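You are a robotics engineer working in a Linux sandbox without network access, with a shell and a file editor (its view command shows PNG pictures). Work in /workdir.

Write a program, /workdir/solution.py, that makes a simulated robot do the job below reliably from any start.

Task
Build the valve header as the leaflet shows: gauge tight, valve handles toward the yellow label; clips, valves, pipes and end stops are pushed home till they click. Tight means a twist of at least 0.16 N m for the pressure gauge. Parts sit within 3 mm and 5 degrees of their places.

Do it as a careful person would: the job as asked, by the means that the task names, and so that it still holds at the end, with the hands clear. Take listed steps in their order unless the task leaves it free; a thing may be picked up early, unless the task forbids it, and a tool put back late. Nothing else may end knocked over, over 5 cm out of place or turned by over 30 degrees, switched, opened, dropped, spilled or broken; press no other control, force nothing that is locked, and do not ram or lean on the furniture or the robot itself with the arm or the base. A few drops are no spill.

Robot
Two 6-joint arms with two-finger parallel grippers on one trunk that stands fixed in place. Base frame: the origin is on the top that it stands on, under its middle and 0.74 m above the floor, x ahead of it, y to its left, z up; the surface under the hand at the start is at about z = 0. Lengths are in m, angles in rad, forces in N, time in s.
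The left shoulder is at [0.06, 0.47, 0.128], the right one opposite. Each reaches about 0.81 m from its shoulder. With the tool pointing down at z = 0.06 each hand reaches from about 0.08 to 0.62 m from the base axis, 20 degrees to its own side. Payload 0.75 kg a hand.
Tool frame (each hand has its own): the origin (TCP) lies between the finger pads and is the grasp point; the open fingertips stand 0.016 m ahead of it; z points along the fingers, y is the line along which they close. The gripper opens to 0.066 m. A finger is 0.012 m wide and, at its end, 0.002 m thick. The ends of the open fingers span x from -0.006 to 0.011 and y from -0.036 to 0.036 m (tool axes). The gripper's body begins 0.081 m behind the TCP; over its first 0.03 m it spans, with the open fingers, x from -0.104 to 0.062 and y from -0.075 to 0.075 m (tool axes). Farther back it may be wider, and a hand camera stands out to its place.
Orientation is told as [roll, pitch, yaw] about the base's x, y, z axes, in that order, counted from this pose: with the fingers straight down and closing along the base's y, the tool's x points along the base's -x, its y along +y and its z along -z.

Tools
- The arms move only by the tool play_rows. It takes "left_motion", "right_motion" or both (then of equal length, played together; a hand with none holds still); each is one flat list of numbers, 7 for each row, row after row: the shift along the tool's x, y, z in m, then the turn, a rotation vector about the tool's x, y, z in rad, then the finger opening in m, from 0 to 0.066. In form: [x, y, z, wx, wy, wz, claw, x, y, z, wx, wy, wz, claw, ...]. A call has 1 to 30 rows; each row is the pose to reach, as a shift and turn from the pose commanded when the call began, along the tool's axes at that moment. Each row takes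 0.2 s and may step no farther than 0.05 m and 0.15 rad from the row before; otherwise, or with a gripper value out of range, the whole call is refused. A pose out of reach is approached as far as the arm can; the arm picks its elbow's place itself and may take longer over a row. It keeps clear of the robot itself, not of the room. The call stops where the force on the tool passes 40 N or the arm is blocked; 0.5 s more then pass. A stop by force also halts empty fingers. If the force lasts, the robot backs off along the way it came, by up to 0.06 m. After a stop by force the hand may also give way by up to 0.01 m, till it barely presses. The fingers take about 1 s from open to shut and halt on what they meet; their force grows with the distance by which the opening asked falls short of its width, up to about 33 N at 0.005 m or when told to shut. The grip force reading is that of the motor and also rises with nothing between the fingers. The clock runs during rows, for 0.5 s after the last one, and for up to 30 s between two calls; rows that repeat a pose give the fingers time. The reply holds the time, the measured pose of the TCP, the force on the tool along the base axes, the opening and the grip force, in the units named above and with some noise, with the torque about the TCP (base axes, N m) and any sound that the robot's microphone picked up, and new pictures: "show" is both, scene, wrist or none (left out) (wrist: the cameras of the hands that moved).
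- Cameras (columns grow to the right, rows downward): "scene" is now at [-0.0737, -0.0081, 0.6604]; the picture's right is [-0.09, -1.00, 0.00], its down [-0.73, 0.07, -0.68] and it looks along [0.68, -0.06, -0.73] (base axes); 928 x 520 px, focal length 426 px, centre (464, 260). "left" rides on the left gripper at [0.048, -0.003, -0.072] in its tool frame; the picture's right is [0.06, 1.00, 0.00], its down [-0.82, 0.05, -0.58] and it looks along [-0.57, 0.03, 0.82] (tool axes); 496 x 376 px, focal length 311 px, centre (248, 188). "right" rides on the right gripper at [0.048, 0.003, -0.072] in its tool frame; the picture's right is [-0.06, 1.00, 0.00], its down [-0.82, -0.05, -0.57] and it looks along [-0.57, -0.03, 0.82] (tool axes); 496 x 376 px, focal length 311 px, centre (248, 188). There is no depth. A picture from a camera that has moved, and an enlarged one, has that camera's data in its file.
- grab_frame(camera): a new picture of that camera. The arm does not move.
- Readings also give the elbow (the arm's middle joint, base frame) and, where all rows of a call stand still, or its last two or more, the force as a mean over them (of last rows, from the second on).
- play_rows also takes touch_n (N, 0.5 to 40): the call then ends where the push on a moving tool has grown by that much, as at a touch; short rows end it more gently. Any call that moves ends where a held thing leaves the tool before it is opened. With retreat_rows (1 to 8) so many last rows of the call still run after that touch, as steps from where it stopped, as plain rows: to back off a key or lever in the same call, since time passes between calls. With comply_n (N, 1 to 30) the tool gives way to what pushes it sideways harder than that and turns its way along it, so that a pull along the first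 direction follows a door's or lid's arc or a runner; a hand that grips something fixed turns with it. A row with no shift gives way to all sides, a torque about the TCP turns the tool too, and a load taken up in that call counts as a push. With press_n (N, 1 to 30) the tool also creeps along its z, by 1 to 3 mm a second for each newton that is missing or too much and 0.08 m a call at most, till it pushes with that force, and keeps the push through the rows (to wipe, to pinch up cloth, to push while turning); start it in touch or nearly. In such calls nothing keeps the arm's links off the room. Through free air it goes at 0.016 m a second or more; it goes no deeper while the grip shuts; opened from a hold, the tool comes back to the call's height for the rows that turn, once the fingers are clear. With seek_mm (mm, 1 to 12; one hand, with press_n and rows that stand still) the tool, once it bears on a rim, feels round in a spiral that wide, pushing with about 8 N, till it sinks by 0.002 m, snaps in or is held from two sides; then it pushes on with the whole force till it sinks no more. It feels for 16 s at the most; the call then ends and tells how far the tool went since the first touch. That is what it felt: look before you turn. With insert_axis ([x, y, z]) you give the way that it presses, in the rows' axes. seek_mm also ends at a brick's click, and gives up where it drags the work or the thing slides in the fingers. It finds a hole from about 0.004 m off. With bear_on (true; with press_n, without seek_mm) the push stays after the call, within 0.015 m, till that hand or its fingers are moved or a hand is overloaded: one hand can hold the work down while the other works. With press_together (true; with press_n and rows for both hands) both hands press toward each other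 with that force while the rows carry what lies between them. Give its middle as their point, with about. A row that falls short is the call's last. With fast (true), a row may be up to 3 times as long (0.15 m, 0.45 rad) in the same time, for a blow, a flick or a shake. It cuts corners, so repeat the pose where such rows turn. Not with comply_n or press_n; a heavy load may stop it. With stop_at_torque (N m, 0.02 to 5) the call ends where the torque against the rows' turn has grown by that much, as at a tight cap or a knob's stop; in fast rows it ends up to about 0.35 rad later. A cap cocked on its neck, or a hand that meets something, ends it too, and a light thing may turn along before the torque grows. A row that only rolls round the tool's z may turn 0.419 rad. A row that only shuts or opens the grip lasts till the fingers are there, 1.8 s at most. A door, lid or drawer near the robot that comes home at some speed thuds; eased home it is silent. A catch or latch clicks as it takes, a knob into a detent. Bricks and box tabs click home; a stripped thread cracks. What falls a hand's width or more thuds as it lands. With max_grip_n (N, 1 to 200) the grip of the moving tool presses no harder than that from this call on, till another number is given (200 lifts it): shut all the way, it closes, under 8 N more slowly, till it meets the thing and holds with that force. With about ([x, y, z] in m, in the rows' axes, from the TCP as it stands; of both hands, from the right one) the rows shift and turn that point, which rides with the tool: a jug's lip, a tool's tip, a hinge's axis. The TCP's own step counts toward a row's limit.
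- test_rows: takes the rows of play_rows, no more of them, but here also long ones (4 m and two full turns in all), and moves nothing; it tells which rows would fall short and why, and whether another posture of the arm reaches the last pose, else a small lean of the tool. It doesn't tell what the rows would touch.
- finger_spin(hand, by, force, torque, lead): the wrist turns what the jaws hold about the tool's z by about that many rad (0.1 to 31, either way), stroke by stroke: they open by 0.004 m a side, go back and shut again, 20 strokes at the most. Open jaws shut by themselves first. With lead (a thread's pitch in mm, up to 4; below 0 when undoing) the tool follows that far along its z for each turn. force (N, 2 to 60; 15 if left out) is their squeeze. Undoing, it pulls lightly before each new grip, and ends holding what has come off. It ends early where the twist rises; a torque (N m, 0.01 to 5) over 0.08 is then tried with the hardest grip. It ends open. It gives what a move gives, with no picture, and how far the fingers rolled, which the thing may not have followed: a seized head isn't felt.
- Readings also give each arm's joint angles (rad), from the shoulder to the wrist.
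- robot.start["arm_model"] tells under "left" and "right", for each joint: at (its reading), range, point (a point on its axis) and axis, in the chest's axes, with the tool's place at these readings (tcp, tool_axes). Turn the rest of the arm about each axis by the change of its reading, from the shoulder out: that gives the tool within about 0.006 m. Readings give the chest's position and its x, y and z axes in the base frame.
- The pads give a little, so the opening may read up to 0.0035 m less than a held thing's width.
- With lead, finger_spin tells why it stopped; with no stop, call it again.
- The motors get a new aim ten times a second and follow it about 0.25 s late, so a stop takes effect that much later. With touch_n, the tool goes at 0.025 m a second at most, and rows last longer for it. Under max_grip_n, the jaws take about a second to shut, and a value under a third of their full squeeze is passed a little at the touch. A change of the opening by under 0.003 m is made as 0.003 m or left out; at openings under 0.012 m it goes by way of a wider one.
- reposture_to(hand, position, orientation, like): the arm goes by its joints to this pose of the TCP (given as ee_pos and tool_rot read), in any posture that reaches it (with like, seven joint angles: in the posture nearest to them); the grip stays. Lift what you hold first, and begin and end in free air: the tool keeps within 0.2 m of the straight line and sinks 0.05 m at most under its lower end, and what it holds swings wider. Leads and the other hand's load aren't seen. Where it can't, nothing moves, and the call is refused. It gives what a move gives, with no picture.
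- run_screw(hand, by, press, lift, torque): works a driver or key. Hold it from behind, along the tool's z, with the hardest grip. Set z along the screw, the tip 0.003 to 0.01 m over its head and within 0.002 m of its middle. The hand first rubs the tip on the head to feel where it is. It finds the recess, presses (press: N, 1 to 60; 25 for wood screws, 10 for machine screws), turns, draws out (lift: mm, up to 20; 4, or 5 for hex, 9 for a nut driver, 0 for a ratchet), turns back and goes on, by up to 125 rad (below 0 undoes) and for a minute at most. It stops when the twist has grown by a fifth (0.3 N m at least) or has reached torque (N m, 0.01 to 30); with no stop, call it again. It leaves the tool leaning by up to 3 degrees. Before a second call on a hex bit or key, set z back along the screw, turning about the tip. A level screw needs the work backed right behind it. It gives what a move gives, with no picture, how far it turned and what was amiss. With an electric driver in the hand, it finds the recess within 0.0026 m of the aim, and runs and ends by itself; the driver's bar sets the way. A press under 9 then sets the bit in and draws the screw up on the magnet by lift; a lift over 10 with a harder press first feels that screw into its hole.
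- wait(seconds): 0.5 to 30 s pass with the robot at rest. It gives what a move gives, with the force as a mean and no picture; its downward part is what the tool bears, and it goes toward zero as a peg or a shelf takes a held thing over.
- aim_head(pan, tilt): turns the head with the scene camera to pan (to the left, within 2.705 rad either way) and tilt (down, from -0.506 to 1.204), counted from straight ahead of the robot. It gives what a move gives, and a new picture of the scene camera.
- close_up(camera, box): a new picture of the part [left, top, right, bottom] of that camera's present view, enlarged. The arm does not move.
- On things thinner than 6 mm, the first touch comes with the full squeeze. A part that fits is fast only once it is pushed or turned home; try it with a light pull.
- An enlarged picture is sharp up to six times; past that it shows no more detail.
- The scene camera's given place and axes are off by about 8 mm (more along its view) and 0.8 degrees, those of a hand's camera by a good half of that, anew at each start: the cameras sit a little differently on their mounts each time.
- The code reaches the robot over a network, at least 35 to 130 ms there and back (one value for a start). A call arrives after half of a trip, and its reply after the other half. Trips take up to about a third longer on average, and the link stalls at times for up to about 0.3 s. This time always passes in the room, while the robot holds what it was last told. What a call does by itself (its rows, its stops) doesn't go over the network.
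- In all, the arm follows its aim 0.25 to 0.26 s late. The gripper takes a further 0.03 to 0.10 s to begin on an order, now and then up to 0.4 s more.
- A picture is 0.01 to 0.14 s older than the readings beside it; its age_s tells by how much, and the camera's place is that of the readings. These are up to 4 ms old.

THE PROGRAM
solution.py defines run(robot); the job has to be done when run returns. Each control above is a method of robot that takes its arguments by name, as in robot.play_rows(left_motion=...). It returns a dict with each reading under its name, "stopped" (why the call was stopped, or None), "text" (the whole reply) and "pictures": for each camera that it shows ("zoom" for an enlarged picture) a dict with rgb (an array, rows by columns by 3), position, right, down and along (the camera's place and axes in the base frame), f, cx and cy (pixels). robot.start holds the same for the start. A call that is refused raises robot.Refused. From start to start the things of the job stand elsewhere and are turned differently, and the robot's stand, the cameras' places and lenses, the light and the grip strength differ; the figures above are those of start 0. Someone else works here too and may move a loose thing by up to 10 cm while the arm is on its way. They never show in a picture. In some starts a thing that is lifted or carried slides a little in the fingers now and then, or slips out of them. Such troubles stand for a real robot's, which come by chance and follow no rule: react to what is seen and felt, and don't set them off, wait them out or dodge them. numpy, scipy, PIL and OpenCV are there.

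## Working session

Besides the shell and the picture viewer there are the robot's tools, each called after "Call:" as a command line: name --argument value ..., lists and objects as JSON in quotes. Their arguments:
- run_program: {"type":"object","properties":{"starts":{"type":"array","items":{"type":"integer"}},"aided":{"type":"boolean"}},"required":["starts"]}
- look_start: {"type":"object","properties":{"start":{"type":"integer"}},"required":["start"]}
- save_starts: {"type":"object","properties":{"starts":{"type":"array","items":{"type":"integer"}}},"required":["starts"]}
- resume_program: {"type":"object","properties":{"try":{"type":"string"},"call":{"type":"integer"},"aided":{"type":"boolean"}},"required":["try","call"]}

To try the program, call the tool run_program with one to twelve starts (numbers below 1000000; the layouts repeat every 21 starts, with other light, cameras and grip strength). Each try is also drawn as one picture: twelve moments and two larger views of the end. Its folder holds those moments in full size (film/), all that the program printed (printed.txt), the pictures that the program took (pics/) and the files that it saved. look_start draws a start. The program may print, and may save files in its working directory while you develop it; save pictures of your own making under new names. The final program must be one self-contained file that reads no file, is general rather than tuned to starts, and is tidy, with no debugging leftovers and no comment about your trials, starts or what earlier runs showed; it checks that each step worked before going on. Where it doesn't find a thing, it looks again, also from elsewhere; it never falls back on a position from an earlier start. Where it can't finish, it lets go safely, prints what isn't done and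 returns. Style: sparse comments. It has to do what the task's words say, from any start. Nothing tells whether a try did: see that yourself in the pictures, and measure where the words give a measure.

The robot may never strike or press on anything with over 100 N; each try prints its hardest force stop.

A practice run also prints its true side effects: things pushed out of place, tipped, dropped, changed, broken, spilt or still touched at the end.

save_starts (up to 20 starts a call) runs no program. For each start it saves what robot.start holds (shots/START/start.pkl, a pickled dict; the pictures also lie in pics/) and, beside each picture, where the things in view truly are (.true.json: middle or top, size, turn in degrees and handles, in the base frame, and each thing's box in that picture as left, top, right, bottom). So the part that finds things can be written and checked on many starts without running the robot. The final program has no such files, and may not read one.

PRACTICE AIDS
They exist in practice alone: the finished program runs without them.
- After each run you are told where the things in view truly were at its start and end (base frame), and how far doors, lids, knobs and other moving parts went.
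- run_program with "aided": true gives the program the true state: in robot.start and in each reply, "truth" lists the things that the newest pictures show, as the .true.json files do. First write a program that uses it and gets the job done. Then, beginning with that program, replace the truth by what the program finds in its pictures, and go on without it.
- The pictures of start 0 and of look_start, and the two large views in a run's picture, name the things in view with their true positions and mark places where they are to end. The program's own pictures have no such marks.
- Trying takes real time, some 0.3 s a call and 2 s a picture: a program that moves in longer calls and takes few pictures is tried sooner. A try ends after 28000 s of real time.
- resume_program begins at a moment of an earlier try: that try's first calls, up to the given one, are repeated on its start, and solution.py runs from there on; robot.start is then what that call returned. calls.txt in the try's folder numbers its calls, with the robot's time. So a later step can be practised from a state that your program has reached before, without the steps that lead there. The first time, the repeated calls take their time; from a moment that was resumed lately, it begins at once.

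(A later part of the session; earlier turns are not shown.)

```bash
cd /workdir; cat src/h_eyes.py
```

```text
# ---------------------------------------------------------------- looking

# how far a held part may have slid (mm), swung and rolled (degrees), and by how much better it then has to fit
SWAYS = [(2, .1, 0, 1), (2.5, 6, 0, 1.08), (5, 14, 0, 1.17), (8, 25, 0, 1.25)] + [(3, 4, a, 1.25) for a in (-10, 10, -22, 22)]


class Eyes:
    """Keeps the bench and the hands' true poses up to date from pictures."""

    def __init__(self, robot, bench, hands):
        self.robot, self.bench, self.hands = robot, bench, hands
        self.gain, self.fix = 1., np.eye(4)

    def arms(self):
        return join([hand.shape() for hand in self.hands])

    def scene(self, around, radius):
        view = View(enlarge(self.robot, 'scene', self.wide.T, self.wide, around, radius, 6), self.gain)
        view.T = self.fix @ view.told
        return view

    def tiles(self, x=450., y=230.):
        return [self.scene(np.array([x, side * y, 20]), 165) for side in (1, -1)]

    def find_bench(self):
        """Finds the mount and what stands about, and by them how the scene camera sits."""
        bench, mount = self.bench, Part('mount', MOUNT, (0, 0, 16), (Z,))
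        mount.stuffs = [WHITE]
        for pan, tilt in ((0, .85), (0, .8), (.08, .9), (-.08, .85)):
            picture = self.robot.aim_head(pan=pan, tilt=tilt)['pictures']['scene']
            self.wide, self.fix = View(picture), np.eye(4)
            self.gain = white_balance(self.scene(MIDDLE, 120).raw)
            self.wide, tiles = View(picture, self.gain), self.tiles()
            guesses = [pose(MIDDLE + [x, y, 0]) for x in (-40, 0, 40) for y in range(-160, 161, 40)]
            for _, T in Search(self.wide, Bench(), mount).candidates():
                guesses.append(pose([T[0, 3], T[1, 3], BOARD_TOP], frame(Z, T[:3, 0] * np.sign(T[0, 0]))))
            fit = max((Fit([self.wide], BOARD + MOUNT, T, leeway(10, 1.5), tries=300) for T in guesses), key=lambda f: f.score)
            fit = Fit(tiles, BOARD + MOUNT, fit.T, leeway(3, .3))
            if fit.score > .25:
                break
        else:
            raise Trouble('the mount is not to be seen')
        bench.board = bench.mount = pose([*fit.T[:2, 3], BOARD_TOP], frame(Z, fit.T[:3, 0]))
        bench.table = TABLE + [bench.board[0, 3] - MIDDLE[0], 0]
        self.fix = bench.board @ inv(fit.T)
        for view in tiles + [self.wide]:
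            view.T = self.fix @ view.told
        stands = [Fit([self.wide], LEAFLET, pose([bench.board[0, 3] - x, y, 0]), leeway([12, 12, .5], [.1, .1, 3]), tries=200)
                  for x in (230, 260) for y in range(-120, 181, 25)]
        bench.clutter = [LEAFLET.at(max(stands, key=lambda f: f.score).T)]
        score, T = Search(self.wide, bench, Part('tray', TRAY, (0, 0, 13), (Z,))).find()
        if score > .25:
            bench.clutter.append(TRAY.at(T))
        for colour, x in HOLDER_X.items():
            bench[colour + ' pipe'].T = bench.board @ pose([x, 235, 0])
        self.survey(tiles)

    def spot(self, view, part, hidden, T, enough):
        """Looks for a part in a hand's view, first where it is thought to be; None if it is not there."""
        thought, known = T, part.centre(T)
        search = Search(view, self.bench, part, hidden, known)

        def likeliest(poses):
            found = [(score, search.explained(A), A) for score, A in (search.polish(A, 3) for A in poses)]
            return max(found, key=lambda f: f[0] + f[1] / 20 - .3 * (norm(part.centre(f[2]) - known) > 35))

        score, edges, T = likeliest(search.variants(T))
        better, A = search.find() if score < enough else (0, None)
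        if A is not None:
            better, more, A = likeliest(search.variants(A)) if part.kind == 'header' else (better, search.explained(A), A)
            if better > score + .12 * (unlike(part, A, T) > 1) and more > edges:
                score, T = better, A
        return T if score > .25 or edges > 9 else self.spot_faint(view, part, hidden, thought)

    def spot_faint(self, view, part, hidden, T):
        """Looks for a part of one material at its known place, by whatever colour it has in this light."""
        if len(part.stuffs) == 1:
            view.learn(part.stuffs[0], part.shape.at(T), hidden)
            search = Search(view, self.bench, part, hidden, part.centre(T))
            score, T = search.polish(T, 3)
            if score > .42 and search.explained(T) > 4:
                return T

    def ends(self, view, part, T, hidden):
        """The pose T as the twin nearest to the known one, unless a valve's collars or the gauge's dial tell otherwise."""
        twins = [np.eye(4), LOOKALIKE[part.kind]] if part.kind in LOOKALIKE else part.twins
        if part.T is None:
            part.lead = 0.
        else:
            T = max(T @ np.array(twins), key=lambda A: np.trace(A[:3, :3].T @ part.T[:3, :3]))
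        if part.kind not in LOOKALIKE:
            return T
        others = self.bench.shape(part).near(part.centre(T), 90) + hidden
        if part.kind == 'gauge':
            poses, lead = T @ np.array(twins), part.lead + self.dial(view, T, others)
        else:
            S = leeway([1, 1, .3], [1.5, 1.5, 2])
            fits = [Fit([view], part.shape, T @ A, S, others, part.middle, tries=150) for A in twins]
            poses, lead = [fit.T for fit in fits], part.lead + fits[0].score - fits[1].score
        part.lead = abs(lead)
        return poses[int(lead < 0)]

    def dial(self, view, T, others):
        """How the gauge's face in view agrees with the pose T, from -1 to 1: the dial is printed and the back blank."""
        toward = unit(view.eye - apply(T, 45 * Z)) @ T[:3, 0]
        y, z = np.mgrid[-14:14.1:.5, -14:14.1:.5]
        P = apply(T, np.c_[np.full(y.size, 11 * np.sign(toward)), y.ravel(), 45 + z.ravel()])
        uv = view.project(P)
        seen = view.inside(uv) & (others.cast(view.eye, P)[1] > .95)
        rgb = view.rgb()
        face = sample(rgb[..., 1], uv.reshape(*y.shape, 2))
        ink = (cv2.medianBlur(np.uint8(255 * face), 13) / 255 - face).ravel() > .15 * exposure(rgb)
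        return (2 * ramp(np.mean(ink & seen), .01, .05) - 1) * seen.mean() ** 4 * np.sign(toward) * ramp(abs(toward), .25, .5)

    def note(self, part, T, eye):
        raised = part.foot(T) > RAISED or part.kind == 'pipe' and abs(T[2, 2]) > .9
        part.T = T if raised else self.bench.settled(part, T, part.centre(T) - eye)

    def survey(self, tiles=None):
        """Looks for all loose parts with the scene camera."""
        tiles, hidden = tiles or self.tiles(), self.arms()
        loose = [p for p in self.bench.parts if not p.home and all(hand.held is not p for hand in self.hands)]
        for part in loose:
            if part.T is not None and part.foot(part.T) < RAISED:
                view = min(tiles, key=lambda v: norm(v.project(part.centre()) - v.size / 2))
                search = Search(view, self.bench, part, hidden)
                if search.visible(part.T) > .5 and search.polish(part.T)[0] < FOUND:
                    part.forget()
        for part in loose:
            if part.T is None:
                part.hints = [part.last] * (part.last is not None) + self.scan(tiles, part, hidden)
                self.inspect(part, part.hints)
        lost = [part for part in loose if part.T is None]
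        corners = lost and self.tiles(290., 370.)
        for part in lost:
            hints = self.scan(corners, part, hidden)
            self.inspect(part, hints)
            part.hints += hints[:1]

    def scan(self, views, part, hidden):
        found = [f for view in views for f in Search(view, self.bench, part, hidden).candidates() if f[0] > .2]
        return [T for _, T in sorted(found, key=lambda f: -f[0])[:3]]

    def inspect(self, part, poses, hand=None):
        """Close looks at where a part may be, from the head or from a hand."""
        look, hidden = (hand.view, self.carried(hand)) if hand else (self.scene, self.arms())
        found = [(FOUND, None, None)]
        for T in poses:
            view = look(part.centre(T), part.radius + 25)
            search = Search(view, self.bench, part, hidden, part.centre(T))
            score, T = surest([search.polish(T, 3), search.find()])
            if score < SURE and part.kind == 'header' and not hand and T is not None:
                score, T = surest([(score, T), search.tumbled(T)])
            if score > SURE or score > FOUND and all(norm(part.centre(T) - p) > 25 for p in part.missed):
                found.append((score, T, view))
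            if score > SURE:
                break
        _, T, view = surest(found)
        if T is not None:
            self.note(part, self.ends(view, part, T, hidden), view.eye)

    def seated(self, part):
        """Whether the head sees a part sit straight where it was put; if not, it is taken as it lies, or as lost."""
        spot, arms = part.centre(), self.arms()
        view = self.scene(spot, part.radius + 30)
        around = self.bench.shape(part).near(spot, part.radius + 60)
        sight = Fit([view], around, np.eye(4), leeway(1.5, .1), arms + part.shape.at(part.T), spot, tries=250)
        view.T = inv(sight.T) @ view.T
        S = leeway([.4, 1.5, 2], [1, .5, .1]) if part.kind == 'header' else leeway([1, 1, 3], [7, 7, 5])
        fit = Fit([view], part.shape, part.T, S, arms + around, part.middle, tries=500)
        if fit.score < .22:
            return part.forget()
        if fit.T[2, 2] < np.cos((1.5 if part.kind == 'header' else 10) * DEG) or fit.T[2, 3] > part.T[2, 3] + 7:
            part.T = fit.T
            return False
        if part.kind == 'gauge' and self.dial(view, part.T, arms + around) < -.5:
            part.T = part.T @ LOOKALIKE['gauge']
            return False
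        if part.kind == 'header':
            part.T = shifted(part.T, np.clip(fit.T[1, 3] - part.T[1, 3], -2.5, 2.5) * Y)
        return True

    def leans(self):
        """Sees how the fitted valves, with all that is on them, lean in their play."""
        spot, arms = apply(self.bench['header'].T, [0, SPIGOT_Y['white'], 70]), self.arms()
        view = self.scene(spot, 85)
        around = self.bench.shape().near(spot, 110)
        sight = Fit([view], around.only(around.stuff != WOOD), np.eye(4), leeway([1.5, 1.5, 4], .6, view.T), arms, spot, tries=250)
        view.T = inv(sight.T) @ view.T
        for colour in COLOURS:
            stack = [p for p in self.bench.parts if p.home and p.colour == colour]
            fit = Fit([view], join([p.shape.at(p.T) for p in stack]), np.eye(4), leeway(.25, [1.5, 1.5, .1]),
                      arms + self.bench.shape(*stack).near(spot, 110), self.bench[colour + ' valve'].T[:3, 3], tries=250)
            for part in stack if fit.score > .25 else ():
                part.T = fit.T @ part.T

    def facing(self, hand, valve):
        """Sees from a hand which way a fitted valve faces."""
        self.locate(hand)
        view, hidden = hand.view(valve.centre(), valve.radius), self.carried(hand) + self.bench.shape(valve).near(valve.centre(), 90)
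        T = Fit([view], valve.shape, valve.T, leeway(1.2, [1, 1, .1]), hidden, tries=200).T
        valve.T = pose(valve.T[:3, 3], frame(Z, self.handle(view, valve, T, hidden)[:3, 0]))

    def carried(self, hand):
        shape = finger_shape(hand.width).at(hand.pose())
        return shape + (hand.held and hand.held.shape.at(hand.pose() @ inv(hand.grip)))

    def locate(self, hand, view=None, without=None):
        """Corrects the hand's pose by what its camera shows of the bench."""
        view = view or hand.view()
        T, S = hand.pose(), hand.leeway()
        view.T = T @ hand.lens
        world = self.bench.shape(hand.held, without).near(T[:3, 3], 450)
        rough = np.abs(S[:3]).max() > 4
        fits = [Fit([view], world, np.eye(4), S, self.carried(hand), T[:3, 3], tries=1200 if rough else 400) for _ in range(1 + 2 * rough)]
        fit = max(fits, key=lambda f: f.score)
        if fit.score > .2 and fit.count > 40:
            hand.correct(inv(fit.T) @ T, 4 * fit.cov + np.diag([.3] * 3 + [.1 * DEG] * 3) ** 2)
            view.T = hand.pose() @ hand.lens
        return view

    def calibrate(self, hand, shots):
        """From pictures with joint angles and openings: how the camera sits on the hand, then the arm's errors."""
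        hand.gain = white_balance(np.concatenate([picture['rgb'] for picture, _, _ in shots]))
        views = [View(picture, hand.gain) for picture, _, _ in shots]
        fingers = [finger_shape(width, False) for _, _, width in shots]
        for view in views:
            view.T = hand.told_lens
        shifts = [Fit([view], shape, np.eye(4), leeway(5, .2)).T[:3, 3] for view, shape in zip(views, fingers)]
        T, S = pose(np.median(shifts, 0)), leeway(1.5, .3)
        for view, shape in zip(views, fingers):
            fit = Fit([view], shape, T, S, search=False)
            T, S = fit.T, np.linalg.cholesky(2 * fit.cov)
        hand.lens, hand.wide = inv(T) @ hand.told_lens, views[0]
        now = hand.q, hand.width
        for view, (_, hand.q, hand.width) in zip(views, shots):
            self.locate(hand, view)
        hand.q, hand.width = now

    def refit_grip(self, hand, views, sways=SWAYS):
        """Finds how the held part sits in the fingers; that it has turned there is believed only where it shows well."""
        part, T = hand.held, hand.pose()
        others = hand.shape() + self.bench.shape(part).near(T[:3, 3], 120)
        snug = part.round and abs(hand.grip[2, 1]) < .5
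        if snug:
            hand.square_grip()
        pad, fits = apply(hand.grip, PAD), []
        rolls = hand.width < {'header': 20, 'valve': 27}.get(part.kind, 0)
        doubt = {'stop': 4, 'clip': 3 if hand.width > 40 else 1}.get(part.kind, 1)
        for shift, spin, roll, toll in sways:
            if roll and (not rolls or surest(fits)[1].score > .35):
                break
            cant = 4 if roll else .6 if snug else 1.5
            S = leeway([shift, .15 if snug else .6, shift], [cant, spin, cant], T)
            fit = Fit(views, part.shape, T @ inv(hand.grip) @ turn(roll * DEG * Z, pad), S, others, pad)
            fits.append(((fit.explained + 12) / toll ** doubt, fit))
            if fit.score > .5:
                break
        _, fit = surest(fits)
        if fit.score > .15:
            hand.grip = inv(fit.T) @ T
        return fit

    def handle(self, view, valve, T, hidden):
        """The valve's pose T, turned about its axis to where the handle shows."""
        shape, others = handle_shape(COLOURS[valve.colour]), hidden + valve.shape.only(valve.shape.c[:, 0] < 5).at(T)
        fits = [Fit([view], shape, T @ turn(a * DEG * Z), leeway(.2, [.1, .1, 2], T), others, 31 * Z, False) for a in range(-15, 16, 3)]
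        turns = np.array([gap(T, fit.T)[1] @ T[:3, 2] for fit in fits])
        merit = np.array([fit.score for fit in fits]) - .4 * turns ** 2
        return T @ turn(turns[merit.argmax()] * (merit.max() > .08) * Z)

    def check_grip(self, hand):
        part = hand.held
        return self.refit_grip(hand, [hand.view(part.centre(hand.pose() @ inv(hand.grip)), part.radius + 8)]).score

    def held_pose(self, hand, spot, reach):
        """The held part's pose against what lies within reach of a spot, seen from the hand and from the head."""
        part = hand.held
        target = self.bench.shape(part).near(spot, reach + 30)
        target = target.only(target.stuff != WOOD)
        near, far = hand.view(spot + 6 * Z, max(reach, 45)), self.scene(spot + 15 * Z, reach + 20)
        aim = Fit([near], target, np.eye(4), leeway(1.2, .3), self.carried(hand), spot, tries=250)
        off, cov = (aim.T, 2 * aim.cov) if aim.score > .2 else (np.eye(4), aim.S @ aim.S.T)
        arms = hand.other.shape() + hand.shape(inv(off) @ hand.pose())
        sight = Fit([far], target, np.eye(4), leeway(1.5, .1), arms + part.shape.at(hand.pose() @ inv(hand.grip)), spot, tries=250)
        far.T = off @ inv(sight.T) @ far.T
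        self.refit_grip(hand, [near] + [far] * (sight.score > .2))
        grip = self.refit_grip(hand, [near], [(1, .1, 0, 1)])
        if part.kind == 'valve':
            hand.grip = inv(self.handle(near, part, hand.pose() @ inv(hand.grip), grip.others)) @ hand.pose()
        T = hand.pose() @ inv(hand.grip)
        if sight.score > .2:
            cov = cov + moved_cov(grip.cov, spot - grip.about) * 2 + np.diag([.3] * 3 + [.3 * DEG] * 3) ** 2
            fit = Fit([far], part.shape, T, np.linalg.cholesky(cov), (arms + target).at(off), apply(inv(T), spot), tries=250)
            if fit.score > .2:
                T = fit.T
        return inv(off) @ T, grip.score
```

```bash
cd /workdir; head -260 src/i_job.py
```

```text
# ---------------------------------------------------------------- the job

ORDER = ['header', 'first clip', 'second clip', 'gauge', 'blue valve', 'white valve', 'red valve',
         'red pipe', 'white pipe', 'blue pipe', 'red stop', 'white stop', 'blue stop']
SEAT = {'header': 43.5, 'clip': 44.5, 'gauge': 18.5, 'valve': 16.5, 'pipe': 43.5, 'stop': 69.5}
SUNK = {'header': 4.5, 'clip': 4.8, 'gauge': 3.3, 'valve': 11., 'pipe': 11., 'stop': 11.}
HOVER, TAPS = 6., 9


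class Job:
    def __init__(self, robot):
        self.robot, self.bench = robot, Bench()
        self.hands = [Hand(robot, side) for side in (LEFT, RIGHT)]
        self.hands[0].other, self.hands[1].other = self.hands[::-1]
        self.eyes = Eyes(robot, self.bench, self.hands)
        self.current = None

    def travel(self, hand, T, opening=None):
        q, room = hand.solve(T)
        if room < -.05:
            raise Trouble('out of reach')
        obstacles = self.bench.shape(hand.held) + hand.other.shape()
        hand.follow(route(hand, q, obstacles, hand.width if opening is None else opening), opening)

    def park(self, hand):
        if not hand.parked():
            self.travel(hand, park_pose(hand.side))

    def prepare(self):
        for hand in self.hands:
            hand.rest_at(inverse(hand.side, park_pose(hand.side))[0])
        self.eyes.find_bench()
        middle = self.bench.mount[:3, 3]
        for hand in self.hands:
            shots, s = [], hand.side
            for at, lean, yaw, opening in (((-60, -120, 200), (0, 0), 0, OPEN), ((-10, -40, 170), (.1, .5), .9, 44),
                                           ((0, -130, 150), (.4, .4), -.3, 28)):
                R = frame([lean[0], lean[1] * s, -1], -heading(yaw * s))
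                self.travel(hand, pose(middle + np.array(at) * [1, s, 1], R), opening)
                shots.append((self.robot.grab_frame(camera=hand.name)['pictures'][hand.name], hand.q, hand.width))
            self.eyes.calibrate(hand, shots)
            self.park(hand)

    def goals(self, part):
        bench = self.bench
        if part.kind == 'header':
            return [bench.mount @ pose(SEAT['header'] * Z)]
        if part.kind == 'clip':
            places = [bench.mount @ pose([0, y, SEAT['clip']]) for y in (-SADDLE_Y, SADDLE_Y)]
            return [T for T in places if not any(p.kind == 'clip' and p.home and norm((p.T - T)[:3, 3]) < 20 for p in bench.parts)]
        header = bench['header'].T
        if part.kind == 'gauge':
            return [header @ pose([0, STUD_Y, SEAT['gauge']])]
        kinds = ['valve', 'pipe', 'stop']
        return [header @ pose([0, SPIGOT_Y[part.colour], sum(SEAT[k] for k in kinds[:kinds.index(part.kind) + 1])])]

    def planner(self, part):
        """The plan for the part that is being fitted; any other is only set aside."""
        if part is self.current:
            goals = self.goals(part)
        else:
            foot = np.r_[part.centre()[:2], apply(part.T, part.skin)[:, 2].min()]
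            wanted = foot if self.current is None or self.current.T is None else self.current.centre()
            spots = [spot for spot in free_spots(self.bench, part) if norm(spot - foot) > 70 and norm(spot - wanted) > 130]
            goals = [shifted(part.T, spot - foot) for spot in spots]
        return Planner(self.bench, self.hands, part, goals, [goals[0] @ FLIP] * (part.kind == 'header'))

    def choose(self, part):
        """The plan for the part, or for a loose neighbour without which it is much easier to take."""
        plan = self.planner(part).pick()
        options = [(plan.cost, plan)]
        loose = [p for p in self.bench.parts if p is not part and not p.home and p.T is not None and plan.cost > HARD]
        apart = lambda p: p.shape.at(p.T).distance(apply(part.T, part.skin)).min()
        for other in sorted(loose, key=apart)[:3]:
            aside, T = self.planner(other).pick(), other.T
            anyway = 90 + apart(other) if apart(other) < 70 else np.inf
            other.T = None
            options.append((REGRIP + aside.cost + min(self.planner(part).pick().cost, anyway), aside))
            other.T = T
        cost, plan = min(options, key=lambda option: option[0])
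        if not np.isfinite(cost):
            part.doubt()
            raise Trouble(f'the {part.name} cannot be taken as it lies')
        return plan

    def opening(self, hand, tool, width, part):
        """How wide the fingers can open round a part without touching its neighbours."""
        q = hand.solve(np.array([tool @ pose(-back * Z) for back in (0, 10, 25)]))[0]
        others = self.bench.shape(part)
        choices = np.minimum(width + np.linspace(SPARE, SNUG, 3), OPEN)
        return max(choices, key=lambda w: clearance(others, hand.points(q, w), RADII + WARY, 1).min() + w / 6)

    def take(self, plan):
        hand, part = plan.hand, plan.part
        self.park(hand.other)
        part.failed.append((hand.side, part.T @ plan.grip))
        self.grasp(hand, part, plan.grip, plan.width, 3.5 if plan.way is None else 6.5)
        return hand

    def drag(self, plan):
        hand = self.take(plan)
        hand.follow(hand.solve(np.array([shifted(hand.pose(), v) for v in plan.way]))[0])
        self.release(hand)
        plan.part.failed = []
        plan.part.forget()
        self.clear()

    def pick(self, plan):
        hand, part = self.take(plan), plan.part
        self.raise_part(hand)
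        self.check_hold(hand)
        hand.firm, part.failed, part.used = plan.firm, [], part.used + [(hand.side, plan.grip)]
        return hand

    def sight(self, hand, part, enough):
        """Makes sure, by the hand camera, of how a loose part lies."""
        eyes, view = self.eyes, hand.view(part.centre(), part.radius + 12)
        T = eyes.spot(view, part, eyes.carried(hand), part.T, enough)
        if T is None:
            part.doubt()
            raise Trouble(f'the {part.name} is not to be seen')
        before, part.T = part.T, eyes.ends(view, part, T, eyes.carried(hand))
        if unlike(part, before, part.T) > 1:
            raise Trouble(f'the {part.name} does not lie as thought')

    def grasp(self, hand, part, G, width, over=3.5):
        self.travel(hand, part.T @ G @ pose(-BACK * Z), self.opening(hand, part.T @ G, width, part))
        for back in (BACK, 22):
            if back < BACK:
                hand.slide(part.T @ G @ pose(-back * Z), 15)
            self.eyes.locate(hand, without=None if part.home else part)
            if not part.home:
                self.sight(hand, part, .75 if back == BACK else .35)
        if hand.reach(part.T @ G, 8, 2) > 5:
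            raise Trouble(f'the fingers do not get round the {part.name}')
        hand.jaws(0)
        skew = part.kind == 'clip' and abs(G[1, 1]) > .7
        if not (20 if skew else width) - 3.5 < hand.width + 1.2 < width + over:
            raise Trouble(f'the grip on the {part.name} missed')
        hand.held, hand.grip, hand.span = part, inv(part.T) @ hand.pose(), hand.width
        hand.grip = hand.grip @ pose((inv(hand.grip) @ G)[1, 3] * Y)
        if skew and hand.width < 23:
            hand.grip = turn(swing(hand.grip[:3, 1], G[1, 1] * Y), apply(hand.grip, PAD)) @ hand.grip

    def check_hold(self, hand):
        if hand.width < hand.span - 8:
            hand.lose()
        if hand.held is None:
            raise Trouble('it slipped out of the fingers')
        self.eyes.check_grip(hand)

    def raise_part(self, hand):
        """Lifts the gripped part; if it stays down, lets go of it and trusts the arm with less."""
        part, T = hand.held, hand.pose()
        hand.load = part.weight
        if not hand.lift(lift_of(part)) and hand.held is not None:
            if part.weight > HEAVY:
                hand.strength = max(535., min(hand.strength, hand.strain(hand.q)) - 10)
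            hand.trim[:] = 0
            hand.slide(T, 4)
            self.release(hand)
            raise Trouble('it does not come up')

    def release(self, hand, T=None):
        part = hand.held
        part.T = hand.pose() @ inv(hand.grip) if T is None else T
        hand.held, hand.load = None, 0.
        hand.jaws(self.opening(hand, hand.pose(), hand.width + 1.5, part))
        self.withdraw(hand)

    def withdraw(self, hand):
        """Draws the open fingers back from what lies between them."""
        T = hand.pose()
        back, inward = -T[:3, 2], unit((shoulder(hand.side) - T[:3, 3]) * [1, 1, 0])
        for v in (BACK * back, 35 * back, 30 * back + 15 * inward, 30 * Z, 20 * back):
            if hand.can_slide(shifted(T, v)):
                hand.slide(shifted(T, v), 10)
                break
        if hand.astray:
            hand.rest_at(hand.q)

    def bring_over(self, hand, T):
        self.travel(hand, T @ hand.grip)
        self.check_hold(hand)
        self.eyes.locate(hand)

    def put_down(self, hand, T):
        if hand.held.foot(T) > RAISED:
            self.enter(hand, T)
            return self.release(hand, T)
        self.bring_over(hand, shifted(T, lift_of(hand.held) * Z))
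        hand.slide(shifted(T, 6 * Z) @ hand.grip, 10)
        hand.slide(shifted(T, -3 * Z) @ hand.grip, 1.5, learn=False)
        hand.bear(0)
        self.release(hand)

    def align(self, hand, goal, height):
        """Brings the held part to a height over its goal; returns the tool's pose for the goal."""
        part = hand.held
        want = shifted(goal, height * Z)
        tool = want @ hand.grip
        for _ in range(3):
            hand.slide(tool, 6)
            T, _ = self.eyes.held_pose(hand, want[:3, 3], 150 if part.kind == 'header' else 35)
            if part.round:
                want = pose(want[:3, 3], frame(want[:3, 2], T[:3, 0]))
            v, w = gap(T, want)
            tool = want @ inv(T) @ hand.pose()
            if norm(v[:2]) < 1.3 and abs(v[2]) < 3 and norm(w) < 1.5 * DEG:
                break
        return shifted(tool, -height * Z)

    def feel(self, hand, tool, missed):
        """Taps the held part on the rim of its seat, each time where the seat most likely is, till it sinks in."""
        part, kind = hand.held, hand.held.kind
        depth, slack = DEPTH[kind], {'header': (1.2, 9, 1), 'clip': (1.4, 1.1, 1)}.get(kind, (1, 1, 1))
        where = lambda: ((hand.pose() - tool) @ inv(hand.grip))[:3, 3]
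        spots = np.mgrid[-4:4.1:.4, -4:4.1:.4, :1].reshape(3, -1).T
        fits = lambda at, within: np.exp(-np.sum(((spots - at[..., None, :] * [1, 1, 0]) / within) ** 2, -1))
        odds, drift, top = fits(np.zeros(3), (3, 1.9, 1) if part.round else 2.2), np.zeros(3), depth + 4
        for at in missed:
            odds *= 1 - .5 * fits(at, 1.4 * np.array(slack))
        for _ in range(TAPS // 2 if part.round else TAPS):
            aim = spots[(fits(spots, slack) @ odds).argmax()]
            low = shifted(tool, aim - drift + (depth - 7) * Z)
            hand.tap(low, tool[2, 3] + top, 4.5 * part.round)
            at = where()
            if kind == 'clip' and at[2] > depth - 3:
                hand.wriggle(low, (low @ inv(hand.grip))[:3, 3])
            if where()[2] < depth - 3:
                return True
            odds *= 1 - .9 * fits(at, slack)
            missed.append(at)
            if kind == 'clip':
                between_ribs = fits(at, (1.6, 99, 1))
                odds *= .2 + (between_ribs if at[2] < depth + 1.5 else 1 - between_ribs)
            drift += np.clip((at - aim) * [.4, .4, 0], -.5, .5)
            top = (hand.pose() - tool)[2, 3] + 3.5

    def sway(self, colour, p):
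        """How far the leaning stack of a colour has taken a point aside."""
        for part in self.bench.parts:
            if part.home and part.colour:
                part.T = self.goals(part)[0]
        valve = self.bench[colour + ' valve']
        own = apply(inv(valve.T), p)
        self.eyes.leans()
        return (apply(valve.T, own) - p) * [1, 1, 0]

    def enter(self, hand, goal):
        """Lowers the held part into its seat; returns the tool's pose for the goal."""
        part, missed = hand.held, []
        for _ in range(6 if part.round else 3):
            aside = self.sway(part.colour, goal[:3, 3] + DEPTH[part.kind] * Z) if part.round else 0 * Z
            self.bring_over(hand, shifted(goal, aside + lift_of(part) * Z))
            tool = self.align(hand, shifted(goal, aside), DEPTH[part.kind] + HOVER)
            height = lambda: (hand.pose() - tool)[2, 3]
            if self.feel(hand, tool, missed):
```

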